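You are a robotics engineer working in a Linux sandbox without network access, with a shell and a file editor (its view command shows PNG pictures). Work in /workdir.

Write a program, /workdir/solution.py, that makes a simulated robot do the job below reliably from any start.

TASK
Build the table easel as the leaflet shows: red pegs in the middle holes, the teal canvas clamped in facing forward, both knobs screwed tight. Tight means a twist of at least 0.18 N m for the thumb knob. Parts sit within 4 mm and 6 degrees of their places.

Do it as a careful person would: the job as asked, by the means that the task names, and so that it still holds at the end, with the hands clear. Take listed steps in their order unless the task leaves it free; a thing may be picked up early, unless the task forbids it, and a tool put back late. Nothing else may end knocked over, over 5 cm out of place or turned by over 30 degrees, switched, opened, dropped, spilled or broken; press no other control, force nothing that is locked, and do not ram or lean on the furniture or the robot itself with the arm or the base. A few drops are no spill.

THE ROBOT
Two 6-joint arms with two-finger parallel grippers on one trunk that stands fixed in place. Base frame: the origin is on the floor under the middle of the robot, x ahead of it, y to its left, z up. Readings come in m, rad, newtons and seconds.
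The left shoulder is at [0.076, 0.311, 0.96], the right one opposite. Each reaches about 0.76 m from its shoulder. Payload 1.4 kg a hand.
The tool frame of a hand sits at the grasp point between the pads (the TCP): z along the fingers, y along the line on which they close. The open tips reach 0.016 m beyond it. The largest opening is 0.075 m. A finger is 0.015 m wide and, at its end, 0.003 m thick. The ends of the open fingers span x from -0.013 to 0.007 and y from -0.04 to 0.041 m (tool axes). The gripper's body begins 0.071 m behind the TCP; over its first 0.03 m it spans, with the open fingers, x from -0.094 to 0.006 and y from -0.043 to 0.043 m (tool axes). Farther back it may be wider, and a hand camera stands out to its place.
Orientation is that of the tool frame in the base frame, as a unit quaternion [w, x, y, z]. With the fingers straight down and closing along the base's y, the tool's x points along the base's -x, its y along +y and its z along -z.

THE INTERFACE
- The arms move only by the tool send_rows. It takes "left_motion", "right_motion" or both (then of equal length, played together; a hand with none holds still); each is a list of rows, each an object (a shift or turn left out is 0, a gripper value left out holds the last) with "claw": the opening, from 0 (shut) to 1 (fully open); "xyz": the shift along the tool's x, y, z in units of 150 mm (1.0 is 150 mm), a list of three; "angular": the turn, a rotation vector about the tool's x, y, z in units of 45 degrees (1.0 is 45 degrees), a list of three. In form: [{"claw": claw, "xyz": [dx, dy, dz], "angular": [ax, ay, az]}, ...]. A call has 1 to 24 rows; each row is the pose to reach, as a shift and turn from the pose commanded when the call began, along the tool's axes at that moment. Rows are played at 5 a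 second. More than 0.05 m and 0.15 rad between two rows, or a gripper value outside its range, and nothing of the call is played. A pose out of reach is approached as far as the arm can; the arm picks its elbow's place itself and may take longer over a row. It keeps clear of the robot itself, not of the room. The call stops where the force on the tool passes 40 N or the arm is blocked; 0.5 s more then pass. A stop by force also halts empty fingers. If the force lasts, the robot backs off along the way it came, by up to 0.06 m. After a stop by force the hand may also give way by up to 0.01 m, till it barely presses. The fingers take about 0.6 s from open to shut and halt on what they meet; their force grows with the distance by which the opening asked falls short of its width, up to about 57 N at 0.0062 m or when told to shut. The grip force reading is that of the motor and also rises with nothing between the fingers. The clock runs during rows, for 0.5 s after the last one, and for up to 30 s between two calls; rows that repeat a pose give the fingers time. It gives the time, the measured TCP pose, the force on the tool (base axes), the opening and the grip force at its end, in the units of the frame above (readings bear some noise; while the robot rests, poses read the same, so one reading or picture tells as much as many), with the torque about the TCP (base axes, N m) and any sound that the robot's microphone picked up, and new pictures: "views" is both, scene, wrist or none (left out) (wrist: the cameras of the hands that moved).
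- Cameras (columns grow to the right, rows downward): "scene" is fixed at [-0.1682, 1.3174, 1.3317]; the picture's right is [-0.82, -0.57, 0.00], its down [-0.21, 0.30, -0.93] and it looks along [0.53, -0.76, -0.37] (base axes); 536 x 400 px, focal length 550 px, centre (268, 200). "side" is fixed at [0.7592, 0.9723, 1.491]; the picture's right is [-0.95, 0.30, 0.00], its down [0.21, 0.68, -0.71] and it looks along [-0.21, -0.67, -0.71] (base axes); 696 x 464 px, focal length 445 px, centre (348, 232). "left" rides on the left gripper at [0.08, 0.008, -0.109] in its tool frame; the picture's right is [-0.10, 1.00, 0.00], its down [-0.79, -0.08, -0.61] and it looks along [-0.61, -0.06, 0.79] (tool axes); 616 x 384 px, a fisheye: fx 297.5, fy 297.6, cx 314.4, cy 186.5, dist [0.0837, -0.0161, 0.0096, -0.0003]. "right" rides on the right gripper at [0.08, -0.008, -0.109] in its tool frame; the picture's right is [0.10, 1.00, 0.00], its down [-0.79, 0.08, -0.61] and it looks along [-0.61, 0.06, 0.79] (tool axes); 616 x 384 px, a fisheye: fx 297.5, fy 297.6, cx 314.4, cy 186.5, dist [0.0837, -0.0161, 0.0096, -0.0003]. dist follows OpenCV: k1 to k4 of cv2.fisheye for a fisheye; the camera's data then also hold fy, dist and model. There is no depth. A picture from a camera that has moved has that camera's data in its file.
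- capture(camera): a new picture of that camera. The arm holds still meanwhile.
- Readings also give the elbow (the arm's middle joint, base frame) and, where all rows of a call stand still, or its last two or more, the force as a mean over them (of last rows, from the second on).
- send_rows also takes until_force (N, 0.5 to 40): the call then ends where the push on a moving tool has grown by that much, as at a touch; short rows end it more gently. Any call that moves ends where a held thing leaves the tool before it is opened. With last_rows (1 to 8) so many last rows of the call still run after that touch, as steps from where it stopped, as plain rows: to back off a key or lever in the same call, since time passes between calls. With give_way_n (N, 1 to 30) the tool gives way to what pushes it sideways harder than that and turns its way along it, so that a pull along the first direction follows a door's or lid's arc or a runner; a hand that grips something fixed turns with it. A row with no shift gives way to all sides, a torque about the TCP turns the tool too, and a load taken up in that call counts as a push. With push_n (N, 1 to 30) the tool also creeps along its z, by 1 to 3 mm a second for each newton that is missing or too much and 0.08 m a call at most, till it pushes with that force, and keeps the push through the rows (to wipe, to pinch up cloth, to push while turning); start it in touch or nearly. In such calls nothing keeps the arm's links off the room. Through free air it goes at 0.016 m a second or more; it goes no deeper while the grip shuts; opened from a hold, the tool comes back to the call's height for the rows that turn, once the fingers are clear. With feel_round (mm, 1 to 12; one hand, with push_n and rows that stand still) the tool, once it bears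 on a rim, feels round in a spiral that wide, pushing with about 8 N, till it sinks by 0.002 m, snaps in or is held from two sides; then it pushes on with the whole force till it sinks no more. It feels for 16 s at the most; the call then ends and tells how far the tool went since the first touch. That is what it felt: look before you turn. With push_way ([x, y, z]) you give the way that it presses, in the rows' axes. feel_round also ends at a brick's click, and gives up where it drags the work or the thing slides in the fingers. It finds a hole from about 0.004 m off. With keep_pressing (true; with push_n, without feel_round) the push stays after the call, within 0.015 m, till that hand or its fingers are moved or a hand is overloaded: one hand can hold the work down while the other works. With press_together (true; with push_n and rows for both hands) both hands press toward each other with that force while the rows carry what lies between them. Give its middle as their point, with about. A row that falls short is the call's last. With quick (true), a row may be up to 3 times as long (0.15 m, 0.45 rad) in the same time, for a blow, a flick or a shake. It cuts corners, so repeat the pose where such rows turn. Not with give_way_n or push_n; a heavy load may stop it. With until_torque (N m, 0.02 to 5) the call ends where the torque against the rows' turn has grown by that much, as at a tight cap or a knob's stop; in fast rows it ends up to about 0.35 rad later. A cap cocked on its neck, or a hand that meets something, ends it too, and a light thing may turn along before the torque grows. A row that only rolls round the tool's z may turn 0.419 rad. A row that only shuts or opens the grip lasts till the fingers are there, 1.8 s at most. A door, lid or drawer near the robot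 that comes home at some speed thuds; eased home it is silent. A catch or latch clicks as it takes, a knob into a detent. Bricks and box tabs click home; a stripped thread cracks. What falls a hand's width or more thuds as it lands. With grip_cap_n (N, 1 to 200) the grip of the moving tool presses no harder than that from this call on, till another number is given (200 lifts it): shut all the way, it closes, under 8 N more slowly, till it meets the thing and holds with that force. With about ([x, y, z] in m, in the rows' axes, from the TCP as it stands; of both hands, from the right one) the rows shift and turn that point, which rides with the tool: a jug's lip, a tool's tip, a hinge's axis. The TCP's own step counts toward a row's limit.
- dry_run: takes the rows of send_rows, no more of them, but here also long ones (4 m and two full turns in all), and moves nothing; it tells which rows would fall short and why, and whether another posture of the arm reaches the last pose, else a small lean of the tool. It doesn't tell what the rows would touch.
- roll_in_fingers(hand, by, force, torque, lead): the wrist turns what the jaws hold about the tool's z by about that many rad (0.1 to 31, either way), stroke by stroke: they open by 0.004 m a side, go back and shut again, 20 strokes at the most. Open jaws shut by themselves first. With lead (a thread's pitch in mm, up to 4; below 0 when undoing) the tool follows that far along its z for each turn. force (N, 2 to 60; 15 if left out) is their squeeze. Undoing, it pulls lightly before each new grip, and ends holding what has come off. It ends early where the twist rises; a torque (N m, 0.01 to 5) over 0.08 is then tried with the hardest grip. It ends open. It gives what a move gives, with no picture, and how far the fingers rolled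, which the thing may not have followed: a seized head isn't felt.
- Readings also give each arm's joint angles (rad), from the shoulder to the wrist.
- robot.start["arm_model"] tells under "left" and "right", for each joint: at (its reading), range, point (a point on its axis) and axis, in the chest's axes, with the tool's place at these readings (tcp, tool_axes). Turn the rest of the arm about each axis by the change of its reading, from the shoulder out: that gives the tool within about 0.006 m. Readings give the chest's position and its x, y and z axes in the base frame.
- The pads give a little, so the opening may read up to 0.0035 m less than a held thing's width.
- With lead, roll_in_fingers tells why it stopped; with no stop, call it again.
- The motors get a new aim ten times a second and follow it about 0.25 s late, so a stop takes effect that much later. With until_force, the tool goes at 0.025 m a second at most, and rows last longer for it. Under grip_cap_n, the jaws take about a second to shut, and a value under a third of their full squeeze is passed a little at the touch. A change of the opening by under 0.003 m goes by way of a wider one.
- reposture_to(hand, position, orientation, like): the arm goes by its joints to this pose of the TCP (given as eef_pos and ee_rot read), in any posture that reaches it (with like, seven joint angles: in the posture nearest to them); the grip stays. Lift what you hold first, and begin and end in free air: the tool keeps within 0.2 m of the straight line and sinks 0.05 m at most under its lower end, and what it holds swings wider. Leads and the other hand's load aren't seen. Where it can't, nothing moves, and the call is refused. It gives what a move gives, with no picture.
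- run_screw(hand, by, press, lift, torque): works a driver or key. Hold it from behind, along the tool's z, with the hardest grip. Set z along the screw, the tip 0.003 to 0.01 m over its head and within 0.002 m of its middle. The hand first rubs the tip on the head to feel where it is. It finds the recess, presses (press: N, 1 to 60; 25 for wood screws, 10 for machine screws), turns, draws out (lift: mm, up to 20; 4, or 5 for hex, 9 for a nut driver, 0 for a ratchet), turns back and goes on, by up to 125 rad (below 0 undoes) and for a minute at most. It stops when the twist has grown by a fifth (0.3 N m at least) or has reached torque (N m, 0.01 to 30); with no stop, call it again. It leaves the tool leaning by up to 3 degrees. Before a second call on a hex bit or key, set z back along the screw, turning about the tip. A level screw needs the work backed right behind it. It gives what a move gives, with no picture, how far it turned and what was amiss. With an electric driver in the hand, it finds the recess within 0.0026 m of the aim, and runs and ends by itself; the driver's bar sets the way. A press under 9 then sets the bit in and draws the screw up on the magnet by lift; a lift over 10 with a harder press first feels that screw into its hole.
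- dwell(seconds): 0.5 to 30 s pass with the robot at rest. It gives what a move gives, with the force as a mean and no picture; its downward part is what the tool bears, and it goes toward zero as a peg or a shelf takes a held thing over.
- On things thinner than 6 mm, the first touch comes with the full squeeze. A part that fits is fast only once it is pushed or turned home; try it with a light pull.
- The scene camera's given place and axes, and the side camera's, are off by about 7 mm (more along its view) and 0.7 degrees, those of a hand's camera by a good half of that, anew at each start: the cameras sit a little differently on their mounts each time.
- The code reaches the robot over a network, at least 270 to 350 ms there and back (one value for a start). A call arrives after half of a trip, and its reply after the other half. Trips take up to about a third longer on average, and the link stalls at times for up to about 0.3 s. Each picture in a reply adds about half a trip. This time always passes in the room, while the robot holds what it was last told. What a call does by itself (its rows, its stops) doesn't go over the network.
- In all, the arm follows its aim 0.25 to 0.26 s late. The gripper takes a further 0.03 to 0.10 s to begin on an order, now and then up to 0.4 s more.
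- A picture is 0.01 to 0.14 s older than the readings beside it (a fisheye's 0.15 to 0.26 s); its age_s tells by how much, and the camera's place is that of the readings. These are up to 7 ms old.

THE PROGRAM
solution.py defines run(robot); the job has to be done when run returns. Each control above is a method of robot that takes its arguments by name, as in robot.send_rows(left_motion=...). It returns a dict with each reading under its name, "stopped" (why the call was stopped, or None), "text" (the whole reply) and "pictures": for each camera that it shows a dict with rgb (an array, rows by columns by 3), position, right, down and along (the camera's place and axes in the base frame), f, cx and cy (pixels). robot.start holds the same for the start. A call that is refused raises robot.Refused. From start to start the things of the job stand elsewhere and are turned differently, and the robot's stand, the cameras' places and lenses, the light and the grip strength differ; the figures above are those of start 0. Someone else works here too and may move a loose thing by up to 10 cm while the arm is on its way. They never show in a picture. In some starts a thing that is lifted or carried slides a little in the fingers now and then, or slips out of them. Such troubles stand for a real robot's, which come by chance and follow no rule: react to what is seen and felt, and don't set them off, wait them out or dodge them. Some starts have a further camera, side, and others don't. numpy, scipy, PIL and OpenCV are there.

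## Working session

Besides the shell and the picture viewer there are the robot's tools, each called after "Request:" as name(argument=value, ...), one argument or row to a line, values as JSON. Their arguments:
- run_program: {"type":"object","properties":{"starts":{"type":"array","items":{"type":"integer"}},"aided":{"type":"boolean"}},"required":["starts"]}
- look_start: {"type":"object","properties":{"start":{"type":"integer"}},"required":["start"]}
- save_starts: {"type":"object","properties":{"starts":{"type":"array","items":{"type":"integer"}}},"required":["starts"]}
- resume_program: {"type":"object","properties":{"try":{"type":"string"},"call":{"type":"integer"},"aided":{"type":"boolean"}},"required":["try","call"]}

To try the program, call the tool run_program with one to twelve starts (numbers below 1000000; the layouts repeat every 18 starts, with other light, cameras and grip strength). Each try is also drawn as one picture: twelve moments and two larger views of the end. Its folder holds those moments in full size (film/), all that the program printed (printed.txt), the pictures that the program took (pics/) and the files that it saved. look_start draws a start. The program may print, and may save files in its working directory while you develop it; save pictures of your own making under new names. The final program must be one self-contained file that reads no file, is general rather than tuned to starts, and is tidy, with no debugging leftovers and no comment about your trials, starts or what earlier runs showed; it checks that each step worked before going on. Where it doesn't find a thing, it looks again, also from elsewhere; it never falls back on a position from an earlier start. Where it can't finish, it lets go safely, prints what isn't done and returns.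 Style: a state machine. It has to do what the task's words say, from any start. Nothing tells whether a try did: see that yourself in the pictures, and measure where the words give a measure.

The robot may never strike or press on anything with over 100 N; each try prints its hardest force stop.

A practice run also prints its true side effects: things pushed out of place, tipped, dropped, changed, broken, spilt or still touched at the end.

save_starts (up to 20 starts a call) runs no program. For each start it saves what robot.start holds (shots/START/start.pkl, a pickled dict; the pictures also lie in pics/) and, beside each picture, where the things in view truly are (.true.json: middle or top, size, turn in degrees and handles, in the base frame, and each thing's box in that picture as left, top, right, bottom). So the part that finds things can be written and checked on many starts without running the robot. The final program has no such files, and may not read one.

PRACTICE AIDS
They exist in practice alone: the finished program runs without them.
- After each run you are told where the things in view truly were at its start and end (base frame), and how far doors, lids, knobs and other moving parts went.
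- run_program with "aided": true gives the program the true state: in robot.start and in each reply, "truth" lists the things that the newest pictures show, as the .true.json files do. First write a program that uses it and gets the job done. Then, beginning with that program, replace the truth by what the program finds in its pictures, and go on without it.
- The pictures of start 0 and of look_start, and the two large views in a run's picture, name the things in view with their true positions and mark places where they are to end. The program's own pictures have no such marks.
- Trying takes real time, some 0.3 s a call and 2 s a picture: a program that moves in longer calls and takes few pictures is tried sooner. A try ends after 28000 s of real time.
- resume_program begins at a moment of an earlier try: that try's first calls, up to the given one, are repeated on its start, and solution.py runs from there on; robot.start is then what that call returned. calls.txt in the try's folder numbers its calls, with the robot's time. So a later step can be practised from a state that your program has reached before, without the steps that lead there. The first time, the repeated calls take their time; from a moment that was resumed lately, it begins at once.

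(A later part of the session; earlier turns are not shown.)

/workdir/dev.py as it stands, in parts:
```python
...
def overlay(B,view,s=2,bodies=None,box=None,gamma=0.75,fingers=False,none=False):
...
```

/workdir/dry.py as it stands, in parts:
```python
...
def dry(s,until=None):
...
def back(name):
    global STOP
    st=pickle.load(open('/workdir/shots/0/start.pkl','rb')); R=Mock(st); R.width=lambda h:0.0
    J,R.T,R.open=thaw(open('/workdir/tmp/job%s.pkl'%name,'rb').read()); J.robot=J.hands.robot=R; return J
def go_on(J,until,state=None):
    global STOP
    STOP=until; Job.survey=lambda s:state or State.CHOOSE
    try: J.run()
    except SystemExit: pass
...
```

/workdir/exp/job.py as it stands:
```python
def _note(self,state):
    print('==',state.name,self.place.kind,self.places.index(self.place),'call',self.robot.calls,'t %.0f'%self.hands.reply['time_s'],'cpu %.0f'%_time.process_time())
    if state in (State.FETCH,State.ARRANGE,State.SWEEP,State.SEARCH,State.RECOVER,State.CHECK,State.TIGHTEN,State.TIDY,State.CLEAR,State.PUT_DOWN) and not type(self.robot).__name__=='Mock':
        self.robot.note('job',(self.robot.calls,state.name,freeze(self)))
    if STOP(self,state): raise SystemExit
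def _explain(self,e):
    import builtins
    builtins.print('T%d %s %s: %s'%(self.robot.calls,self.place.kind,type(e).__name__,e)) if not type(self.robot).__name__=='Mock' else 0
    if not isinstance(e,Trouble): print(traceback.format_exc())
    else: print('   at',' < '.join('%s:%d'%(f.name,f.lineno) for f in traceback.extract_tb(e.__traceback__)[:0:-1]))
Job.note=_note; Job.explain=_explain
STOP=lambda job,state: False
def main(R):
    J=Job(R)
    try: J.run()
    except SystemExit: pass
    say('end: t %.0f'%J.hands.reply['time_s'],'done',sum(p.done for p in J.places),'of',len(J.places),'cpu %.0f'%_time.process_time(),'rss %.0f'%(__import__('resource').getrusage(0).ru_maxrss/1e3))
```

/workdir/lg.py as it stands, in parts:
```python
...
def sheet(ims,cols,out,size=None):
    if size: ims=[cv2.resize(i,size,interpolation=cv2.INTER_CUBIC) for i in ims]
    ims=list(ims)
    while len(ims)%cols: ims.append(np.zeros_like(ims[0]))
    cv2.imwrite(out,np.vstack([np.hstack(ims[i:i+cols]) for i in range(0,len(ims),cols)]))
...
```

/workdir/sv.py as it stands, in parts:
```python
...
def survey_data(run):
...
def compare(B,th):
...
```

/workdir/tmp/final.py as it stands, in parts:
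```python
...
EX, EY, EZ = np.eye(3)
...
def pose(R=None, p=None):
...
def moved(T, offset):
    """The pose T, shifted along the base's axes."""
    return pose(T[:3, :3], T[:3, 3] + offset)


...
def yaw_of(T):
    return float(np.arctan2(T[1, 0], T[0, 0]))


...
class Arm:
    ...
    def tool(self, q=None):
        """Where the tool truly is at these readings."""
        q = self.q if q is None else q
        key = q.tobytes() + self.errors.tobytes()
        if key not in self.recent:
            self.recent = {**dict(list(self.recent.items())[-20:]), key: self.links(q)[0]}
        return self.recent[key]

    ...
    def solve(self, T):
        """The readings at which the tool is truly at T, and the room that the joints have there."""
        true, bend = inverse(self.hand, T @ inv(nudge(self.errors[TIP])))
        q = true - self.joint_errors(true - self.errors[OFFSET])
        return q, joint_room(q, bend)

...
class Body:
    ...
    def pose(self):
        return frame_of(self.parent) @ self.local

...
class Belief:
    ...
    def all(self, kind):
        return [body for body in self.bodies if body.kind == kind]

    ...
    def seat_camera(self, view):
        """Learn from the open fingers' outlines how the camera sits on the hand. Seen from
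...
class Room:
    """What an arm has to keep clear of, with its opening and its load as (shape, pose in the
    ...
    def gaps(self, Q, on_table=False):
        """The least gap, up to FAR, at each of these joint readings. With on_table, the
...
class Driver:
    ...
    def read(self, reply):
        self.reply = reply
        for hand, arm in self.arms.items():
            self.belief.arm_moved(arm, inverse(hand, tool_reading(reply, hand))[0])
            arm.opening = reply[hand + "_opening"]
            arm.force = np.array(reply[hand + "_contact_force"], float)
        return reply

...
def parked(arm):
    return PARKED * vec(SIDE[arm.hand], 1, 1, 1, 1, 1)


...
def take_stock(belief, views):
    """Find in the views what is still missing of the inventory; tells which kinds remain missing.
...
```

```bash
cd /workdir && cat src/f_motion.py; cat dry.py; grep -v "^== \(CHOOSE\|RECOVER\)" tmp/dry4.txt | cut -c1-160 | head -40
```

```text
from e_belief import *

# ---------------------------------------------------------------- keeping clear

FAR = 0.03
TRAVEL_GAP = 0.018
LINK_RADIUS = 0.042


class Trouble(Exception):
    """A step did not work; the text says what was seen or felt."""


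class Stopped(Trouble):
    """A move ended early: on a force, on a torque or because the arm was blocked."""


class Unsuited(Trouble):
    """The easel does not stand well for a step."""


def link_balls(places, ways):
    """Centres of balls that cover an arm: upper arm, bent forearm, wrist and the motor that stands out from it."""
    shares, hump = np.linspace(0, 1, 6)[:, None], vec(0, 0.1, 0.13, 0.09, 0.045, 0)[:, None]
    upper, fore = (places[..., k, None, :] * (1 - shares) + places[..., k + 1, None, :] * shares for k in (1, 2))
    fore = fore + hump * np.cross(places[..., 3:4, :] - places[..., 2:3, :], ways[..., 2:3, :])
    wrist = places[..., 4:5, :] + vec(0, 0.067)[:, None] * ways[..., 4:5, :]
    return np.concatenate([upper[..., 1:5, :], fore, wrist], -2)


def lowest(shape, poses):
    """How far the shape keeps above the table at each pose."""
    return (poses[:, 2, :3] @ shape.corners.T).min(1) + poses[:, 2, 3] - TABLE_Z


def hand_gaps(poses, opening, obstacles, on_table=False):
    """The least gap, up to FAR, of a hand at each of these poses. With on_table, the fingertips
    may come down to the table."""
    fingers = jaws(round(opening * 1000))
    gaps = [lowest(PALM, poses), lowest(CAMERA, poses), np.full(len(poses), FAR)]
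    tips = lowest(fingers, poses)
    gaps.append(np.where(tips > -0.0015, FAR, tips) if on_table else tips)
    gaps += [shape_gap(shape, poses, still, T, FAR)
             for shape in (fingers, PALM, CAMERA) for still, T in obstacles]
    return np.min(gaps, axis=0)


class Room:
    """What an arm has to keep clear of, with its opening and its load as (shape, pose in the
    tool)."""

    def __init__(self, arm, opening, obstacles, load=None, other=None):
        self.arm, self.opening, self.load = arm, opening, load
        self.obstacles, self.other = list(obstacles), other

    def gaps(self, Q, on_table=False):
        """The least gap, up to FAR, at each of these joint readings. With on_table, the
        fingertips and the load may come down to the table."""
        poses, *joints = self.arm.links(np.atleast_2d(Q))
        balls, trunk = link_balls(*joints), [(TRUNK, np.eye(4))]
        gaps = [hand_gaps(poses, self.opening, self.obstacles + trunk, on_table)]
        moving = [(shape, poses) for shape in (jaws(round(self.opening * 1000)), PALM, CAMERA)]
        if self.load:
            shape, where = self.load[0], poses @ self.load[1]
            moving.append((shape, where))
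            gaps += [shape_gap(shape, where, still, T, FAR) for still, T in self.obstacles + trunk]
            gaps += [] if on_table else [lowest(shape, where)]
        for still, T in self.obstacles:
            gaps.append(still.gap(apply(inv(T), balls), FAR + LINK_RADIUS).min(1) - LINK_RADIUS)
        if self.other:
            gaps += self.gaps_to_other_arm(moving, balls)
        return np.min(gaps, axis=0)

    def gaps_to_other_arm(self, moving, balls):
        extra = 0.012
        T, *joints = self.other.links(self.other.q)
        theirs, reach = link_balls(*joints), FAR + LINK_RADIUS + extra
        gaps = [np.linalg.norm(balls[:, :, None] - theirs, axis=3).min((1, 2)) - 2 * LINK_RADIUS]
        for shape, where in moving:
            local = (theirs - where[:, None, :3, 3]) @ where[:, :3, :3]
            gaps.append(shape.gap(local, reach).min(1) - LINK_RADIUS)
        for still in (jaws(round(self.other.opening * 1000)), PALM, CAMERA):
            gaps.append(still.gap(apply(inv(T), balls), reach).min(1) - LINK_RADIUS)
            gaps += [shape_gap(shape, where, still, T, FAR + extra) for shape, where in moving]
        return [gap - extra for gap in gaps]

    def route(self, start, goal, random, patience):
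        """Waypoints of a clear way between two postures, or None. Two trees of ways grow from
        the ends; near the ends, the way may be as tight as they are."""
        ends, widening = np.minimum(self.gaps([start, goal]) - 0.002, TRAVEL_GAP), 0.25

        def advance(a, b):
            """How far from a toward b the way is clear."""
            Q = np.linspace(a, b, 2 + int(joint_way(a, b) / 0.010))
            needed = np.minimum(np.minimum(ends[0] + widening * joint_way(Q, start),
                                           ends[1] + widening * joint_way(Q, goal)), TRAVEL_GAP)
            for first in range(1, len(Q), 16):
                tight = np.flatnonzero(self.gaps(Q[first:first + 16]) < needed[first:first + 16])
                if len(tight):
                    return Q[max(first + tight[0] - 2, 0)]
            return b

        if advance(start, goal) is goal:
            return [start, goal]
        trees = [[start]], [[goal]]
        for attempt in range(patience):
            mine, theirs = trees[attempt % 2], trees[1 - attempt % 2]
            widening = 0.25 / (1 + attempt / 40)
            way = mine[random.integers(len(mine)) * (random.random() < 0.7)]
            via = advance(way[-1], self.waypoint(way[-1], theirs[0][0], attempt, random))
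            if joint_way(via, way[-1]) < 0.015:
                continue
            mine.append(way + [via])
            for rest in (theirs[0], min(theirs, key=lambda w: joint_way(w[-1], via)))[len(theirs) == 1:]:
                if advance(via, rest[-1]) is rest[-1]:
                    way = mine[-1] + rest[::-1]
                    way, k = way[::-1] if attempt % 2 else way, 1
                    while k < len(way) - 1:
                        if advance(way[k - 1], way[k + 1]) is way[k + 1]:
                            del way[k]
                        else:
                            k += 1
                    return way
        return None

    def waypoint(self, near, far, attempt, random):
        """A posture worth trying on the way: raised, drawn back, and more random as attempts fail."""
        wild = min(attempt / 60, 1) * random.random()
        q = near + random.uniform(0, 0.6) ** 2 * (far - near) * (random.random() > wild)
        T = forward(self.arm.hand, q + random.normal(0, 0.02 + 0.3 * wild ** 2, 6))
        inward = unit((arm_base(self.arm.hand) - T[:3, 3]) * vec(1, 1, 0))
        T = moved(T, random.uniform(0, 0.4) ** 2 * EZ + random.uniform(0, 0.33) ** 2 * inward
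                  - random.uniform(0, 0.3) ** 2 * T[:3, 2] + random.normal(0, 0.06 * wild, 3))
        return np.clip(inverse(self.arm.hand, T)[0], JOINT_LOW + vec(1, 1, 3, 1, 1, 1) / 10, JOINT_HIGH - 0.1)


def joint_way(a, b):
    """About how far the hand's farthest point travels between two postures."""
    return np.linalg.norm((a - b) * vec(0.55, 0.5, 0.4, 0.28, 0.22, 0.14), axis=-1)


# ---------------------------------------------------------------- moving the arms

# How far a joint's command has to lead before friction lets the joint follow.
STICTION = vec(4, 17, 13, 13, 10, 7) * 1e-3
SHAKE = STICTION * vec(1, 1, -1, 1, 1, 1)
STIFFNESS = vec(80, 80, 80, 10, 10, 10)
DROOP = vec(0, 1.5, 3.3, -1, 0, 0) * 1e-3
WEIGHT = {"upright": 0.4, "ledge": 1.1, "canvas": 0.6, "clamp": 0.5, "rail": 0.2}


def tool_reading(reply, hand):
    w, x, y, z = reply[hand + "_ee_rot"]
    return pose(Rotation.from_quat([x, y, z, w]).as_matrix(), reply[hand + "_eef_pos"])


def give(arm, Q, force, point):
    """By how much the commands must lead the joints for a point of the tool to exert this force."""
    T, places, ways = arm.links(Q)
    levers = (T[..., :3, :] @ np.r_[point, 1])[..., None, :] - places
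    return (ways * np.cross(levers, force)).sum(-1) / STIFFNESS


def shaken(Q, strength):
    """These postures with a small shake added, which keeps the joints from sticking."""
    return Q + (strength * (-1) ** np.arange(len(Q)))[:, None] * SHAKE


class Driver:
    """Moves the arms and takes pictures, and keeps the belief's readings up to date."""

    def __init__(self, robot):
        self.robot, start = robot, robot.start
        self.belief = Belief({hand: inv(tool_reading(start, hand)) @ camera_pose(start["pictures"][hand])
                              for hand in HANDS})
        self.arms = self.belief.arms
        self.read(start)
        for hand, arm in self.arms.items():
            arm.command, arm.lens = tool_reading(start, hand), Lens(start["pictures"][hand])
            arm.aim = arm.q

    def other(self, arm):
        return next(a for a in self.arms.values() if a is not arm)

    def read(self, reply):
        self.reply = reply
        for hand, arm in self.arms.items():
            self.belief.arm_moved(arm, inverse(hand, tool_reading(reply, hand))[0])
            arm.opening = reply[hand + "_opening"]
            arm.force = np.array(reply[hand + "_contact_force"], float)
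        return reply

    def picture(self, arm):
        shot = self.robot.capture(camera=arm.hand)["pictures"][arm.hand]
        view = View(self.arms, arm.hand, shot)
        arm.table_colour = view.table_colour
        return view

    def room(self, arm, opening=None):
        """The arm's surroundings as they are believed to be now."""
        held = self.belief.held(arm)
        return Room(arm, arm.opening if opening is None else opening, self.belief.placed(without=[held]),
                    held and (held.shape, held.local), self.other(arm))

    def send(self, arm, poses, opening=None, **options):
        """Command these poses, one per row."""
        for first in range(0, len(poses), 24):
            rows = []
            for T in poses[first:first + 24]:
                step = inv(arm.command) @ T
                rows.append({"xyz": (step[:3, 3] / 0.15).tolist(),
                             "angular": (rotvec(step) / (np.pi / 4)).tolist()})
                if opening is not None:
                    rows[-1]["claw"] = float(np.clip(opening / FULL_OPENING, 0, 1))
            reply = self.read(self.robot.send_rows(**{arm.hand + "_motion": rows}, **options))
            arm.command = T
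            held = self.belief.held(arm)
            stop = reply["stopped"] or "out of reach" in reply["text"] and "the arm fell short of its way"
            if stop:
                self.resume(arm, reply)
            if held and opening is None and arm.opening < 0.004:
                raise Trouble(f"the jaws are empty: the {held.kind} has slipped out")
            if stop:
                raise Stopped(stop.split(";")[0])
        return reply

    def resume(self, arm, reply):
        """After a call that ended where it liked, command the pose at which the tool rests."""
        arm.command, arm.aim = tool_reading(reply, arm.hand), arm.q
        try:
            self.read(self.robot.reposture_to(hand=arm.hand, position=list(reply[arm.hand + "_eef_pos"]),
                                              orientation=list(reply[arm.hand + "_ee_rot"])))
        except self.robot.Refused:
            pass

    def play(self, arm, Q, **options):
        """Command these joint readings, one per row; steps that are too long are divided."""
        Q, held = np.array(Q) + arm.bias - DROOP, self.belief.held(arm)
        if held:
            Q += give(arm, Q, WEIGHT.get(held.kind, 0.0) * EZ, apply(held.local, held.shape.middle))
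        Q = np.clip(Q, JOINT_LOW - 0.02, JOINT_HIGH + 0.02)
        poses, last = [], arm.command
        for T in forward(arm.hand, Q):
            distance, angle = apart(last, T)
            n = 1 + int(max(distance / 0.048, angle / 0.145))
            poses += [blend(last, T, (k + 1) / n) for k in range(n)]
            last = T
        return self.send(arm, poses, **options)

    def paced(self, arm, way, speed):
        """Postures along these waypoints, one per row, at up to this speed and gently at the ends."""
        Q = np.vstack([np.linspace(a, b, 2 + int(joint_way(a, b) / 0.004)) for a, b in zip(way, way[1:])])
        T = forward(arm.hand, Q)
        cosines = (np.einsum("nij,nij->n", T[1:, :3, :3], T[:-1, :3, :3]) - 1) / 2
        rows = np.max([np.linalg.norm(np.diff(T[:, :3, 3], axis=0), axis=1) / (0.2 * speed),
                       np.arccos(np.clip(cosines, -1, 1)) / min(0.13, speed),
                       np.abs(np.diff(Q[:, 2])) / np.clip(0.15 * Q[1:, 2], 0.04, 0.2)], axis=0)
        rows = np.r_[0, np.cumsum(rows + 1e-9)]
        n = int(rows[-1] + 2.5)
        steps = np.minimum(np.minimum(np.arange(1, n + 1), np.arange(n, 0, -1)) / 2.5, 1)
        at = np.cumsum(steps) / steps.sum() * rows[-1]
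        return np.column_stack([np.interp(at, rows, joint) for joint in Q.T])

    def follow(self, arm, way, speed, **options):
        """Go along the waypoints, leading each joint by its friction."""
        Q = self.paced(arm, way, speed)
        lead, leads = np.zeros(6), []
        for step in np.diff(np.vstack([way[0], Q]), axis=0):
            lead = np.clip(lead + 4 * step, -0.7 * STICTION, 0.7 * STICTION)
            leads.append(lead)
        arm.aim = way[-1]
        return self.play(arm, np.vstack([Q + leads, Q[-1] + lead]), **options)

    def travel(self, arm, goal, speed=0.2, opening=None, patience=400):
        """Go to a posture along a clear way. If the arm is stopped, it steps back and tries
        once more, slowly."""
        widest = None if opening is None else max(opening, arm.opening)
        for last_try in (False, True):
            way = self.room(arm, opening=widest).route(arm.q, goal, self.belief.random, patience)
            if way is None:
                raise Trouble(f"no clear way for the {arm.hand} arm")
            arm.bias, arm.rests = np.zeros(6), 0
            try:
                self.follow(arm, way, 0.08 if last_try else speed, opening=opening)
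                return
            except Stopped:
                Q = np.vstack([way[0], self.paced(arm, way, 0.1)])
                here = np.argmin(joint_way(Q, arm.q))
                self.follow(arm, [arm.q, *Q[max(here - 4, 0):here + 1][::-1]], 0.08)
                if last_try:
                    raise

    def straight(self, arm, start, goal, count=None):
        """Postures that take the tool along a straight line."""
        count = count or 2 + int(apart(start, goal)[0] / 0.01)
        return arm.solve(np.array([blend(start, goal, s) for s in np.linspace(0, 1, count)]))[0]

    def line(self, arm, goal, speed=0.06, **options):
        return self.follow(arm, self.straight(arm, arm.tool(), goal), speed, **options)

    def glide(self, arm, goal, step=0.002, shake=1.3, push=None, **options):
        """Go straight to the goal in small, shaken steps, so that friction leaves little of a
        miss. push is a force and the point of the tool that is to exert it."""
        start = arm.tool(arm.aim)
        distance, angle = apart(start, goal)
        Q = self.straight(arm, start, goal, 2 + int(max(distance / step, angle / 0.02)))[1:]
        arm.aim, tail = Q[-1], shake * vec(1, 1, 0.9, 0.75, 0.55, 0)
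        Q = shaken(np.vstack([Q, np.tile(Q[-1], (6, 1))]), np.r_[np.full(len(Q), shake), tail])
        return self.play(arm, Q + (give(arm, Q, *push) if push else 0), **options)

    def hover(self, arm, goal, step=0.004):
        """Glide to a goal in free air, and make up from then on for the sag that shows there."""
        self.glide(arm, goal, step)
        arm.rests = min(arm.rests + 1, 4)
        arm.bias = arm.bias + (arm.aim - arm.q) / (arm.rests + 0.7)

    def relax(self, arm):
        """Stop pressing on whatever the tool touches."""
        arm.aim = arm.q
        self.play(arm, [arm.q, arm.q])

    def jaws_to(self, arm, opening, **options):
        return self.send(arm, [arm.command] * 2, opening, **options)
# dry run of the whole job on true layouts, with a kinematic robot and perfect sight
exec(open('/workdir/sv.py').read().replace('exec(open("/workdir/dev.py").read())',open('/workdir/mock.py').read()))
exec(open('/workdir/exp/job.py').read())
import sys,types
Mock.mock=1
class OK: quality=1.0; lines=50
def look(self,arm,needed=None):
    self.views[arm]=types.SimpleNamespace(q=arm.q)
    if needed: needed.missed=0
    return OK
give=lambda arm,Q,*a: 0*np.array(Q)
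Hands.look=look
_close=Hands.close_on
def close_on(self,body,arm,tool,width,skew=0.0):
    self.robot.width=lambda h:width-0.001; _close(self,body,arm,tool,width,skew); self.robot.width=lambda h:0.0
Hands.close_on=close_on
_tk=Screwing.turn_knob
def turn_knob(self,depth,speed):
    a,_=_tk(self,depth,speed); return (0.1,True) if depth<0.0002 and self.body.parent is self.foot else (a,False)
Screwing.turn_knob=turn_knob
_adv=Screwing.advance
Screwing.advance=lambda self,goal,*a:_adv(self,max(goal,0.004),*a)
Pressing.look_over=lambda self:setattr(self.body,'missed',0)
def dry(s,until=None):
    global STOP
    st=pickle.load(open('/workdir/shots/0/start.pkl','rb')); R=Mock(st); R.width=lambda h:0.0; J=Job(R); B=J.belief; layout(s,B)
    J.count['surveyed']=1
    Job.survey=lambda s:State.CHOOSE
    for a in J.arms.values(): J.hands.park(a)
    def STOP(j,st):
        if st in (State.FETCH,State.TIDY) and not j.count['saved',j.place,st]:
            j.count['saved',j.place,st]=1; r=j.robot; j.robot=j.hands.robot=None
            open('/workdir/tmp/job%d_%s%d.pkl'%(s,st.name[0],j.places.index(j.place)),'wb').write(freeze((j,r.T,r.open))); j.robot=j.hands.robot=r
        return until(j,st) if until else j.count['troubles',j.place]>4 or j.count['steps',j.place]>45
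    try: J.run()
    except SystemExit: pass
    return J
def back(name):
    global STOP
    st=pickle.load(open('/workdir/shots/0/start.pkl','rb')); R=Mock(st); R.width=lambda h:0.0
    J,R.T,R.open=thaw(open('/workdir/tmp/job%s.pkl'%name,'rb').read()); J.robot=J.hands.robot=R; return J
def go_on(J,until,state=None):
    global STOP
    STOP=until; Job.survey=lambda s:state or State.CHOOSE
    try: J.run()
    except SystemExit: pass
np.set_printoptions(precision=1,suppress=True,linewidth=200,formatter={'float':lambda x:'%6.1f'%x})
def hs(H,n=6): return [(h.arm.hand[0],next((i for G in GRASPS.values() for i,g in enumerate(G) if g is h.grasp),-1),round(float(h.worth),2),round(float(h.gap)*1e3,1),round(np.degrees(h.skew))) for h in H[:n]]
if __name__=='__main__':
    np.set_printoptions(precision=1,suppress=True,linewidth=200,formatter={'float':lambda x:'%6.1f'%x})
    for s in map(int,sys.argv[1:]):
        _p=print; f=open('/workdir/tmp/dry%d.txt'%s,'w'); import builtins
        print=lambda *a,**k: builtins.print(*a,file=f,flush=True)
        t=_time.process_time(); J=dry(s); print=_p
        L=open('/workdir/tmp/dry%d.txt'%s).read().splitlines()
        cnt=lambda w:sum(l.startswith(w) for l in L)
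        print(s,'cpu %.0f robot %.0f'%(_time.process_time()-t,J.robot.t),'push',cnt('  push '),'slide',cnt('  slide'),'clear',cnt('  clear'),'take',cnt('  take'),'troubles',cnt('Trouble'),L[-1],flush=True)
== SURVEY upright 0 call 2 t 7 cpu 123
== SWEEP upright 0 call 2 t 7 cpu 123
  far [('canvas', array([ 637.0,  159.0,  797.0]))]
   plan canvas block [[11, 1]] to 625 162 -97 worth 3.94
  take upright 1.46 left 60 skew 0 
  grip miss [  -0.0    0.0    0.0    0.0    0.0   -0.0]
  opening 19.0
  in hand change [   0.0    0.0    0.0    0.0    0.0    0.0]
== SWEEP upright 0 call 7 t 21 cpu 124
  far [('canvas', array([ 637.0,  159.0,  797.0]))]
   plan canvas block [[11, 1]] to 625 162 -97 worth 3.94
   route 4 1.1 s [  30.0   11.5]
  push canvas block left [ -10.0    0.2    0.0] 20 [ 637.0  159.0  753.0] []
  pushed [ 624.9  162.3  753.0] off [   0.0    0.0    0.0    0.0    0.0    0.0] [] [   0.0   -0.0   -0.0    0.0    0.0    0.0]
== SWEEP upright 0 call 16 t 50 cpu 126
  far []
== PUT_DOWN upright 0 call 16 t 50 cpu 126
== FETCH upright 0 call 23 t 70 cpu 128
  fetch upright 0.90 False
  take upright 1.17 left 15 skew 0 
  grip miss [   0.0    0.0   -0.0    0.0   -0.0   -0.0]
  opening 19.0
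  in hand change [   0.0    0.0    0.0    0.0    0.0    0.0]
== FIT upright 0 call 28 t 82 cpu 128
lined [  -0.0   -0.0    6.0    0.0    0.0    0.0] bias [   0.0   -0.0    0.0   -0.0   -0.0   -0.0]
 in [  -0.0   -0.0   34.8    0.0    0.0    0.0]
 adv 30.8 [  -0.0   -0.0   30.8   -0.0    0.0    0.0]
 adv 27.8 [  -0.0   -0.0   27.8    0.0    0.0    0.0]
seen [  -0.0   -0.0   27.8    0.0    0.0    0.0] []
  entered upright 0 [   0.0    0.0]
 adv 22.8 [  -0.0   -0.0   22.8    0.0    0.0    0.0]
 adv 14.8 [  -0.0   -0.0   14.8    0.0    0.0    0.0]
 adv 2.0 [  -0.0   -0.0    2.0   -0.0    0.0    0.0]
 adv -3.0 [  -0.0   -0.0   -3.0    0.0    0.0    0.0]
seen [  -0.0   -0.0   -3.0    0.0    0.0    0.0] []
released [   0.0    0.0    0.0    0.0   -0.0   -0.0] [] []
== CHECK upright 0 call 42 t 121 cpu 129
  misplacement upright [   0.0   -0.0   -0.0] 0.0
  misplacement upright [   0.0   -0.0   -0.0] 0.0
== SWEEP upright 1 call 42 t 121 cpu 129
```

```bash
cd /workdir && export OMP_NUM_THREADS=1 OPENBLAS_NUM_THREADS=1; cat > tmp/e5.py <<'E'
exec(open('/workdir/sv.py').read())
B,V,th,st=survey_data('025_start148')
for v in V[:2]: B.seat_camera(v)
import builtins
print=lambda *a,**k: builtins.print(*a) if 'upright' in a else None
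miss=take_stock(B,V); builtins.print(miss, compare(B,th))
for b in B.all('upright'): builtins.print(b.pose[:3,3]*1e3,b.middle*1e3)
ims=[overlay(B,V[i],1.3) for i in (0,8,11,13)]
sheet(ims,2,'tmp/a.png')
E
PYTHONPATH=$PYTHONPATH:/workdir python3 tmp/e5.py & cat > tmp/e6.py <<'E'
__name__='x'
exec(open('/workdir/dry.py').read())
J=back('4_F1'); B=J.belief; H=J.hands
_r=Room.route
def route(self,start,goal,random,patience):
    arm=self.arm
    print('start',np.degrees(start),arm.tool(start)[:3,3]*1e3,arm.tool(start)[:3,2]); print('goal',np.degrees(goal),arm.tool(goal)[:3,3]*1e3,arm.tool(goal)[:3,2],arm.tool(goal)[:3,0], self.opening)
    for a,b in ((start,parked(arm)),(parked(arm),goal)):
        w=_r(self,a,b,random,patience); print(None if w is None else len(w))
    raise SystemExit
Room.route=route
for b in B.bodies: print(b.kind,b.middle*1e3,np.degrees(yaw_of(b.pose)))
go_on(J,lambda j,s:False)
E
PYTHONPATH=$PYTHONPATH:/workdir python3 tmp/e6.py; wait; cat src/j_hands.py
```

```text
foot [ 361.0  294.0  769.4] -88.999999999911
upright [ 358.0  444.0  747.0] 88.00000000009202
peg [ 441.0  -23.0  747.0] -156.999999999843
cup [ 665.0    0.0  754.0] 76.999999999923
upright [ 366.8  344.1  888.4] 90.99999999991292
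cup [ 370.0   19.0  754.0] -109.99999999989
ledge [ 416.0  681.0  750.0] -114.99999999988499
canvas [ 624.9  162.3  797.0] -97.31845955298506
clamp [ 434.0  114.0  748.5] -8.999999999991
rail [ 266.0  -23.0  746.0] 83.999999999916
knob [ 516.0   29.0  750.0] -46.999999999953
knob [ 366.0  -92.0  750.0] -58.999999999941004
peg block [ 462.0 -125.0  753.0] -89.99999999990999
canvas block [ 624.9  162.3  753.0] -97.31845955298506
peg [ 647.0  -88.0  747.0] 104.999999999895
leaflet [ 618.8  530.4  872.5] -90.999999999909
== SURVEY upright 1 call 0 t 121 cpu 1
== CHOOSE upright 1 call 0 t 121 cpu 1
== FETCH upright 1 call 0 t 121 cpu 1
  fetch upright 0.91 False
  take upright 1.03 left 19 skew 0 [ 228.1  470.5  747.0]
start [  50.9   55.6   96.6  -49.3   43.7   87.4] [ 388.6  236.8  868.6] [  -0.1    1.0   -0.2]
goal [ -57.3   -2.9   83.1   68.8    0.0    0.0] [ 235.2 -572.8 1095.8] [   0.3   -0.4   -0.9] [  -0.5    0.7   -0.5] 0.0749
2
2
from i_stand import *

# ---------------------------------------------------------------- handling parts

ON_TABLE = vec(0.002, 0.002, 2e-4, 1e-3, 1e-3, 0.02)
IN_HAND = vec(0.0015, 0.0005, 0.0015, 0.012, 0.03, 0.012)
BUMPED = vec(0.001, 0.001, 0, 0, 0, 0.008)
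LOST = 2
LIGHT = ("upright", "peg", "ledge", "clamp", "rail", "knob", "cup")


def table_points(belief, region):
    x, y = np.meshgrid(np.linspace(*region[:2], 16), np.linspace(*region[2:], 20))
    points = np.column_stack([x.ravel(), y.ravel(), np.full(x.size, TABLE_Z + 0.015)])
    return points[belief.table.depth(points) < 0] if belief.table else points


class Hands(Driver):
    """Looks at parts, picks them up, sets them down and slides the easel."""

    def __init__(self, robot):
        super().__init__(robot)
        self.planner, self.views = Planner(self.belief), {}

    def look(self, arm, needed=None):
        """Take a picture, or two if nothing fits the first, and learn where the things near the
        camera are. Tells how well the needed body fits."""
        for _ in range(2):
            view = self.views[arm] = self.picture(arm)
            eye = self.belief.camera(view)[:3, 3]
            near = [b for b in self.belief.bodies if b is needed or norm(b.middle - eye) < 0.25 + 2 * b.shape.radius]
            fits = self.belief.observe(view, sorted(near, key=lambda b: (b.kind != "foot", -b.shape.radius)), needed)
            self.seen(arm, view, fits)  #D
            telling = [fit.quality for fit in fits.values() if fit.lines > 15]
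            if len(telling) < 2 or np.median(telling) > NO_FIT:
                break
        return fits.get(needed)

    def lose(self, body, text):
        body.missed = LOST
        raise Trouble(f"the {body.kind} {text}")

    def cover(self, points, count, earlier=()):
        """Take up to so many pictures that between them show these points on the table, above
        all those that the earlier views do not show."""
        views, wanted, random = [], np.ones(len(points)), self.belief.random
        placed = self.belief.placed(self.arms.values())
        for view in earlier:
            wanted *= 1 - 0.7 * shown(self.arms[view.hand], view.q, points, placed)
        enough = 0.12 * wanted.sum()
        for _ in range(count if len(points) else 0):
            options = []
            for arm in self.arms.values():
                room = self.room(arm)
                room.other = None
                for target in random.choice(points, 4, p=wanted / wanted.sum()):
                    options += [(shown(arm, q, points, placed), arm, q)
                                for q in vantages(arm, target, room, (0.17, 0.42), random)[:8]]
            for shows, arm, q in sorted(options, key=lambda option: -option[0] @ wanted)[:3]:
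                try:
                    self.park(self.other(arm))
                    self.travel(arm, q, opening=None if self.belief.held(arm) else FULL_OPENING, patience=60)
                except Trouble:
                    continue
                self.look(arm)
                views.append(self.views[arm])
                wanted *= 1 - 0.9 * shows
                break
            if len(views) > 1 and wanted.sum() < enough:
                break
        return views

    def watch(self, arm, points, bodies, lines=(), shunned=()):
        """Bring the arm's camera to a good look at two bodies, clear of the poses that the other
        hand is to go through. Tells whether it could."""
        other, room = self.other(arm), self.room(arm, FULL_OPENING)
        held = self.belief.held(other)
        room.obstacles += [(shape, T) for T in lines for shape in (jaws(40), PALM, CAMERA)]
        room.obstacles += [(held.shape, T @ held.local) for T in lines if held]
        postures = best_vantages(self.belief, arm, other, points, bodies, room)
        for q in [q for q in postures if all(joint_way(q, old) > 0.12 for old in shunned)][:6]:
            try:
                self.travel(arm, q, opening=None if self.belief.held(arm) else FULL_OPENING, patience=40)
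                return True
            except Trouble:
                pass
        return False

    def views_of(self, arm, bodies, point, count=2):
        """Look at two bodies, near this point, from up to so many sides."""
        views = []
        for _ in range(count):
            if self.watch(arm, [point], bodies, shunned=[view.q for view in views]):
                self.look(arm, bodies[1])
                views.append(self.views[arm])
        return views

    def park(self, arm):
        """Take the arm out to its side; if the other arm is in the way, that one goes first."""
        if joint_way(arm.q, parked(arm)) < 0.03:
            return
        try:
            self.travel(arm, parked(arm), patience=120)
        except Trouble:
            self.travel(self.other(arm), parked(self.other(arm)))
            self.travel(arm, parked(arm))

    def go(self, arm, T, **options):
        """Travel to a pose of the tool; the other arm makes way if it has to."""
        q = arm.solve(T)[0]
        alone = self.room(arm, FULL_OPENING)
        alone.obstacles = []
        way = np.linspace(arm.q, q, 12)
        near_other = alone.gaps(way, True)
        alone.other = None
        if (near_other < alone.gaps(way, True)).any():
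            self.park(self.other(arm))
        self.travel(arm, q, **options)

    def withdraw(self, arm, up=EZ):
        """Take the hand straight away from the things round it."""
        T, room, best = arm.tool(), self.room(arm), None
        x, z = T[:3, 0], T[:3, 2]
        for way in (up, up - z, -z, x - z, -x - z, x, -x, 0.4 * x - z, -0.4 * x - z):
            for length in (0.03, 0.05):
                goal = moved(T, unit(way) * length)
                Q, spare = arm.solve(np.array([blend(T, goal, s) for s in np.linspace(0, 1, 8)]))
                gaps = room.gaps(Q, True)
                worth = (min(room.gaps(Q[-1])[0], 0.02) + 3 * min(gaps.min() - min(gaps[0], 0.004), 0)
                         + 0.1 * min(spare.min() - 0.03, 0) - 0.05 * length)
                if best is None or worth > best[0]:
                    best = worth, goal
        arm.bias = np.zeros(6)
        self.line(arm, best[1], 0.05)

    def widest_opening(self, arm, q, width):
        """How far the jaws may open round something this wide, in this posture."""
        options = [opening_for(width, side) for side in (0.013, 0.010, 0.007)]
        gaps = [min(self.room(arm, o).gaps(q, True)[0], 0.008) for o in options]
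        return options[np.argmax(np.round(gaps, 3))]

    def has_moved(self, body, view):
        """Whether the view shows a lying body plainly better somewhere else nearby; if so, it is put there."""
        belief, (x, y, _), reach = self.belief, body.middle, 0.11 + body.shape.radius
        with belief.lacking([body]):
            T = find(belief, [view], body.kind, (x - reach, x + reach, y - reach, y + reach))
            if T is None or norm(apply(T, body.shape.middle) - body.middle) < 0.008:
                return False
            there, here = (support(belief, [view], body.kind, at, rest_doubt(body.kind, at)) for at in (T, body.pose))
        print("  moved?", body.kind, there, here, T[:3, 3] * 1e3)  #D
        if there[0] / (there[1] + 3) < max(here[0] / (here[1] + 3) + 0.12, GOOD_FIT):
            return False
        belief.put(body, None, T, rest_doubt(body.kind, T))
        learn_from(belief, [view], body)
        body.missed = 0
        return True

    def confirm(self, arm, body, least):
        """Look whether a body still lies where it did."""
        block = self.belief.block_under(body) if body.kind == "canvas" else None
        fit = self.look(arm, block or body)
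        if fit.lines > 10 and fit.quality < 0.75 and body.parent is None and body.kind in LIGHT:
            if self.has_moved(body, self.views[arm]):
                raise Trouble(f"the {body.kind} has been moved")
        if fit.lines > (30 if block else 10) and fit.quality < least:
            self.lose(block or body, "is not where it was")
        return fit.quality

    def grip(self, body, hold):
        """Take hold of a body where it is."""
        arm, way, belief = hold.arm, hold.way, self.belief
        if body.parent is None:
            belief.loosen(body, ON_TABLE * vec(1, 1, 0, 0, 0, 1))
        opening = self.widest_opening(arm, arm.solve(body.pose @ hold.T)[0], hold.opening(0))
        self.go(arm, moved(body.pose @ hold.T, LIFT * way), opening=opening)
        quality = self.confirm(arm, body, NO_FIT)
        self.hover(arm, moved(body.pose @ hold.T, 0.018 * way))
        self.confirm(arm, body, FAIR_FIT if quality < FAIR_FIT else 0.0)
        self.close_on(body, hold.arm, hold.T, hold.grasp.width, hold.skew)
        slid = (inv(body.pose @ hold.T) @ arm.tool())[:3, 3] * vec(1, 0, 1)
        belief.put(body, arm, arm.tool() @ inv(hold.grasp.T @ shift(*slid)), np.zeros(6))
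        belief.loosen(body, IN_HAND, arm.tool())
        belief.loosen(body, (0, 0, 0, 0, 0, hold.skew / 3), shift(*arm.tool()[:3, 3]))

    def close_on(self, body, arm, tool, width, skew=0.0):
        """Glide to this pose on the body and shut the jaws; they have to meet it at this width."""
        for _ in range(3):
            self.glide(arm, body.pose @ tool, 0.004)
            miss = apart(arm.tool(), body.pose @ tool)[0]
            if miss < 0.002:
                break
        print("  grip miss", delta(body.pose @ tool, arm.tool()))  #D
        if miss > 0.006:
            raise Trouble(f"the fingers stop {miss * 1000:.0f} mm from their place on the {body.kind}")
        before = arm.opening
        self.jaws_to(arm, 0.0)
        shut = arm.opening
        print("  opening %.1f" % (shut * 1e3))  #D
        if not -0.004 < shut - width < 0.002 + 0.015 * abs(skew):
            self.jaws_to(arm, before)
            self.lose(body, f"should hold the jaws {width * 1000:.0f} mm apart, but they shut to {shut * 1000:.0f} mm")

    def pick(self, body, hold):
        """Grip a body and lift it. The canvas takes its block along as it turns into the jaws."""
        block = self.belief.block_under(body) if body.kind == "canvas" else None
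        offset = block and inv(body.pose) @ block.pose
        self.grip(body, hold)
        if block:
            self.belief.put(block, None, laid_flat(block, body.pose @ offset), ON_TABLE * vec(2, 2, 1, 1, 1, 3))
        before = body.local  #D
        start = hold.arm.tool()
        self.line(hold.arm, moved(start, LIFT * EZ))
        fit = self.look(hold.arm, body)
        print("  in hand change", delta(before, body.local))  #D
        if fit.lines > 25 and fit.quality < NO_FIT + 0.1:
            self.glide(hold.arm, start, 0.004)
            self.let_go(body, None, body.last_rest, ON_TABLE)
            self.withdraw(hold.arm)
            self.lose(body, "does not sit in the fingers as it should")

    def as_held(self, body):
        """The hold in which the body now truly sits."""
        return Hold(body.parent, Grasp(inv(body.local), body.parent.opening + 0.001, 0.0), np.eye(4), 1.0)

    def let_go(self, body, parent, T, doubt):
        arm = body.parent
        self.relax(arm)
        self.belief.put(body, parent, T, doubt)
        self.jaws_to(arm, self.widest_opening(arm, arm.q, arm.opening))
        arm.bias = np.zeros(6)

    def set_down(self, body, spot):
        arm, grasp = body.parent, self.as_held(body).grasp
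        tools = [moved(spot, rise * EZ) @ hold.T for rise in (0, 0.003, 0.006)
                 for hold in self.planner.picks(body, moved(spot, rise * EZ), choices=[grasp], arms=[arm])
                 if abs((spot @ hold.T)[2, 1]) < 0.2]
        if not tools:
            raise Trouble(f"the {body.kind} cannot be set down as it is held")
        self.go(arm, moved(tools[0], 0.03 * EZ), speed=0.15)
        self.look(arm, body)
        self.hover(arm, moved(tools[0], 0.008 * EZ))
        self.glide(arm, moved(tools[0], -0.002 * EZ))
        self.let_go(body, None, laid_flat(body, body.pose), ON_TABLE)
        self.withdraw(arm)
        fit = self.look(arm, body)
        if fit.lines > 10 and fit.quality < NO_FIT:
            body.missed = LOST

    def drag(self, foot, hold, T):
        """Move the held foot toward T, and pull the harder next time the more it lags. Tells the lag."""
        arm = hold.arm
        self.follow(arm, self.straight(arm, arm.tool(arm.aim), T @ hold.T, 4), 0.06)
        arm.bias = arm.bias + 0.7 * np.clip(arm.aim - arm.q, -0.04, 0.04)
        print("  slid", delta(T, foot.pose), arm.bias * 1e3)  #D
        return apart(T, foot.pose)[0]

    def slide(self, foot, hold, path):
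        """Take hold of the easel's foot and slide it along the table through these poses."""
        arm = hold.arm
        self.park(self.other(arm))
        self.grip(foot, hold)
        try:
            for T in path[1:] + path[-1:]:
                if not any(self.drag(foot, hold, T) < 0.013 for _ in range(3)):
                    break
        finally:
            self.let_go(foot, None, laid_flat(foot, foot.pose), ON_TABLE * vec(2, 2, 1, 1, 1, 2))
        self.withdraw(arm)
        self.look(arm, foot)
        print("  easel at", delta(path[-1], foot.pose))  #DTraceback (most recent call last):
  File "/workdir/tmp/e5.py", line 6, in <module>
    miss=take_stock(B,V); builtins.print(miss, compare(B,th))
  File "/workdir/src/ga_finding.py", line 211, in take_stock
    if not belief.all("foot") and not find_first_foot(belief, views):
                                      ~~~~~~~~~~~~~~~^^^^^^^^^^^^^^^
  File "/workdir/src/ga_finding.py", line 177, in find_first_foot
    T = find(belief, [views[k]], "foot")
  File "/workdir/src/ga_finding.py", line 127, in find
    print("   cand", kind, "%.2f %.2f %d" % (score, quality, lines), T[:3, 3] * 1e3, np.degrees(yaw_of(T)).round())  #D
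    ~~~~~^^^^^^^^^^^^^^^^^^^^^^^^^^^^^^^^^^^^^^^^^^^^^^^^^^^^^^^^^^^^^^^^^^^^^^^^^^^^^^^^^^^^^^^^^^^^^^^^^^^^^^^^^^
  File "/workdir/tmp/e5.py", line 5, in <lambda>
    print=lambda *a,**k: builtins.print(*a) if 'upright' in a else None
                                               ^^^^^^^^^^^^^^
ValueError: The truth value of an array with more than one element is ambiguous. Use a.any() or a.all()
```

View /workdir/tmp/a.png

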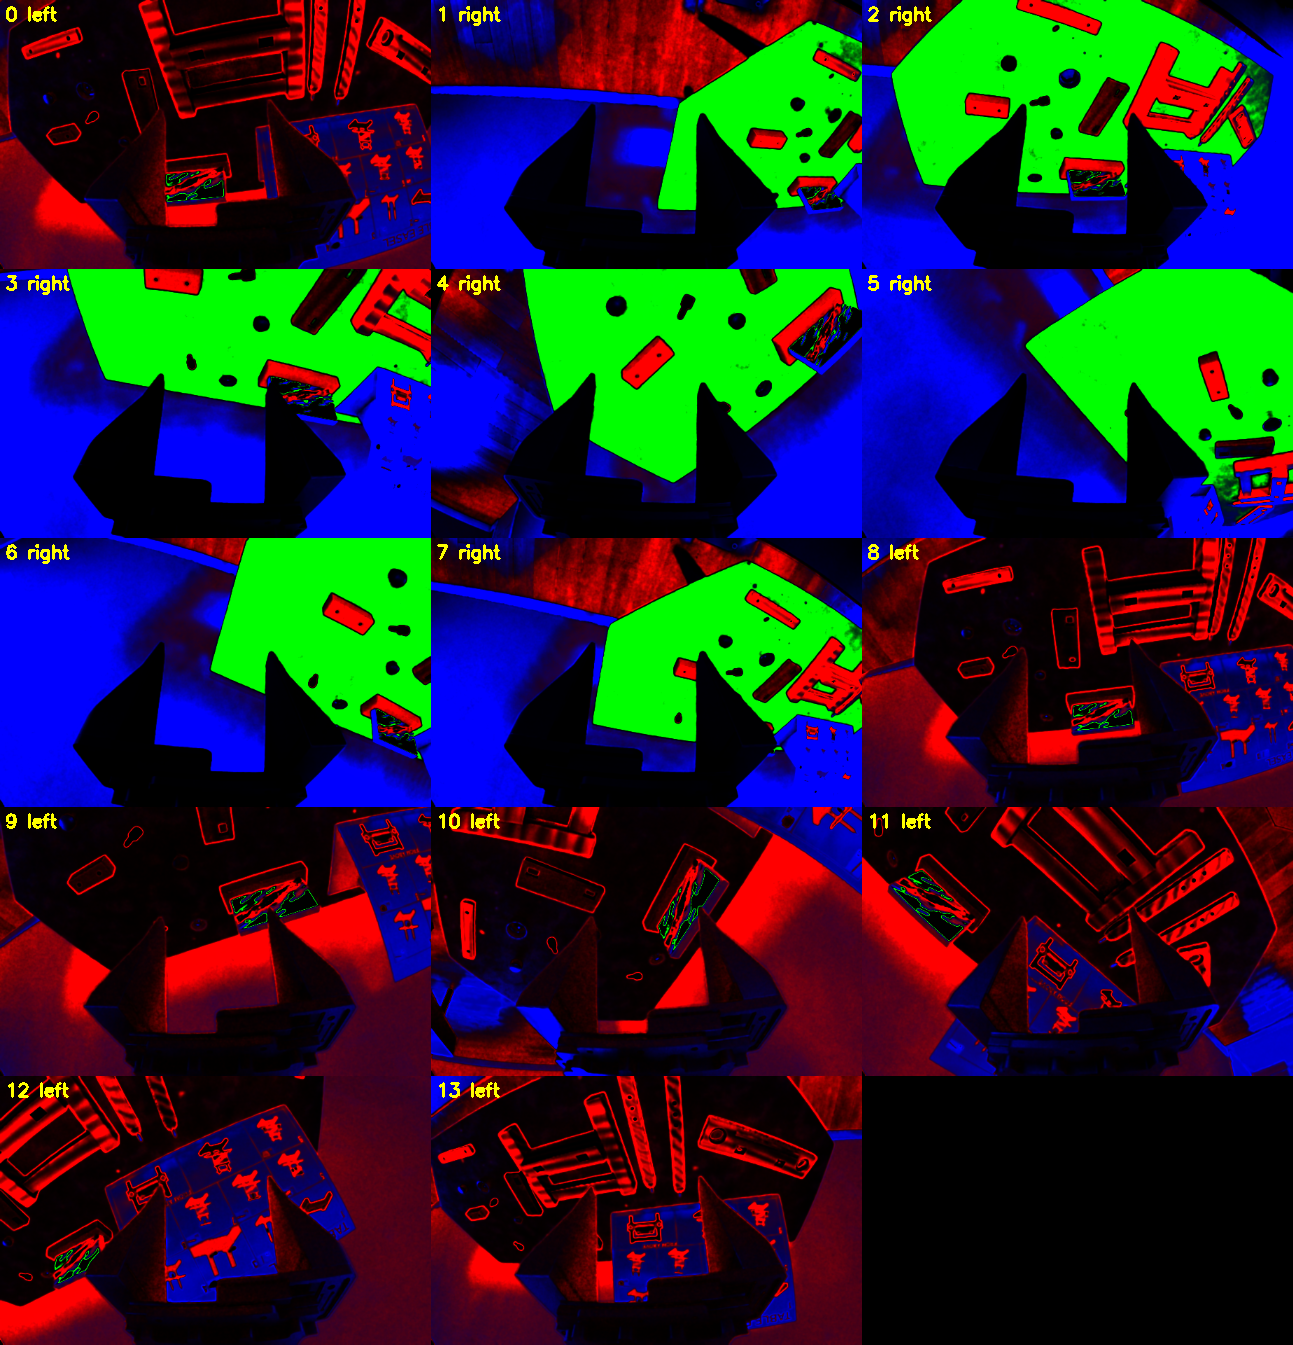

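```bash
cd /workdir && export OMP_NUM_THREADS=1 OPENBLAS_NUM_THREADS=1; sed -i "s/if 'upright' in a else None/if len(a)>1 and isinstance(a[1],str) and a[1]=='upright' else None/" tmp/e5.py; PYTHONPATH=$PYTHONPATH:/workdir python3 tmp/e5.py & cat > tmp/e6.py <<'E'
__name__='x'
exec(open('/workdir/dry.py').read())
J=back('4_F1'); B=J.belief; H=J.hands
_r=Room.route
def route(self,start,goal,random,patience):
    arm=self.arm
    if arm.hand=='right': return _r(self,start,goal,random,patience)
    print('start',np.degrees(start),arm.tool(start)[:3,3]*1e3,arm.tool(start)[:3,2]); print('goal',np.degrees(goal),arm.tool(goal)[:3,3]*1e3,arm.tool(goal)[:3,2],arm.tool(goal)[:3,0], self.opening)
    for a,b in ((start,parked(arm)),(parked(arm),goal)):
        w=_r(self,a,b,random,patience); print(None if w is None else len(w))
    for q in (start,goal):
      T=arm.tool(q)
      for d in (EX,-EX,EY,-EY,EZ,-T[:3,2]):
        Q,sp=arm.solve(np.array([moved(T,d*s) for s in np.linspace(0,0.1,11)])); print(d,self.gaps(Q)*1e3,sp.min())
    raise SystemExit
Room.route=route
go_on(J,lambda j,s:False)
E
PYTHONPATH=$PYTHONPATH:/workdir python3 tmp/e6.py; wait
```

```text
== SURVEY upright 1 call 0 t 121 cpu 1
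== CHOOSE upright 1 call 0 t 121 cpu 1
== FETCH upright 1 call 0 t 121 cpu 1
  fetch upright 0.91 False
  take upright 1.03 left 19 skew 0 [ 228.1  470.5  747.0]
start [  13.3  -23.9  158.7   -2.8   -9.4   -8.5] [ 335.1  343.9  879.0] [   0.8    0.0   -0.7]
goal [  26.2   25.3  118.1   36.6   -0.0  -28.2] [ 309.5  445.7  797.4] [   0.0   -0.0   -1.0] [  -1.0    0.0   -0.0] 0.045
   route None 8.3 s [  12.2   30.0]
None
2
[   1.0    0.0    0.0] [  12.2   12.0    8.8    5.1   -2.6   -9.4  -16.3  -18.1  -18.9  -18.5  -18.8] 0.28391999076560426
[  -1.0   -0.0   -0.0] [  12.2    5.1   -4.9  -14.9  -24.9  -34.9  -44.2  -54.0  -63.9  -67.7  -72.2] 0.11975681412946626
[   0.0    1.0    0.0] [  12.2    5.2    5.1    5.0    5.3   12.8   15.2   15.4   15.5   15.6   17.7] 0.28391999076560426
[  -0.0   -1.0   -0.0] [  12.2    5.4    5.6    5.6    5.8   13.0   15.1   15.1   15.1   15.1   15.1] 0.2663417386526934
[   0.0    0.0    1.0] [  12.2   12.2   12.3   12.3   12.5   14.0   15.2   15.4   16.0   21.5   20.1] 0.28391999076560426
[  -0.8   -0.0    0.7] [  12.2    7.6    0.0   -7.5  -15.0  -22.1  -26.1  -26.5  -23.8  -17.2  -10.6] 0.2837947855702194
[   1.0    0.0    0.0] [  13.3   13.3   13.3   13.3   13.3   13.1   12.9   12.7   12.6   12.4   12.2] 0.6935728774981692
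[  -1.0   -0.0   -0.0] [  13.3   13.4   13.5   13.7   13.9   14.1   14.2   14.4   16.8   22.0   23.6] 0.614452166270111
[   0.0    1.0    0.0] [  13.3   21.6   28.0   28.0   28.0   28.0   28.0   30.0   29.2   28.0   28.0] 0.7868613515829075
[  -0.0   -1.0   -0.0] [  13.3    8.0    8.0    5.3   -4.2  -12.6  -15.8  -20.8  -20.7  -20.5  -20.3] 0.8528076284807002
[   0.0    0.0    1.0] [  13.3   18.0   28.0   30.0   30.0   30.0   30.0   30.0   30.0   30.0   30.0] 0.5173203951714853
[  -0.0    0.0    1.0] [  13.3   18.0   28.0   30.0   30.0   30.0   30.0   30.0   30.0   30.0   30.0] 0.5173203951714755
   cand upright 0.61 0.78 278 [ 489.0  500.1  747.0] -95.0
   cand upright 0.61 0.75 294 [ 223.0  523.9  747.0] 85.0
   cand upright 0.61 0.85 295 [ 259.0  519.9  747.0] 85.0
   cand upright 0.61 0.65 315 [ 525.0  496.1  747.0] -95.0
   cand upright 0.51 0.38 332 [ 283.8  132.6  747.0] -7.0
   cand upright 0.51 0.40 335 [ 252.2 -132.6  747.0] 173.0
   cand upright 0.50 0.47 316 [ 279.8   96.6  747.0] -7.0
   cand upright 0.50 0.47 308 [ 248.2 -168.6  747.0] 173.0
   cand upright 0.51 0.38 332 [ 283.8  132.6  747.0] -7.0
   cand upright 0.51 0.40 335 [ 252.2 -132.6  747.0] 173.0
   cand upright 0.50 0.47 316 [ 279.8   96.6  747.0] -7.0
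   cand upright 0.50 0.47 314 [ 248.2 -168.6  747.0] 173.0
   cand upright 0.49 0.43 359 [ 256.2 -100.6  747.0] 173.0
   cand upright 0.49 0.39 348 [ 287.8  164.6  747.0] -7.0
   cand upright 0.41 0.59 301 [ 469.4  440.0  747.0] -92.0
   cand upright 0.41 0.58 302 [ 202.6  448.0  747.0] 88.0
[] foo 0/0 upr 23/180 <<<< peg 2/2 cup 8/0 upr 2/1 peg 4/1 cup 2/0 led 2/0 can 1/0 cla 1/0 rai 3/1 kno 3/0 kno 3/0 can 2/0 peg 4/180 <<<< lea 5/3
[ 253.5  521.4  747.1] [ 386.5  510.4  747.1]
[ 472.6  441.7  747.0] [ 339.2  446.2  747.0]
```

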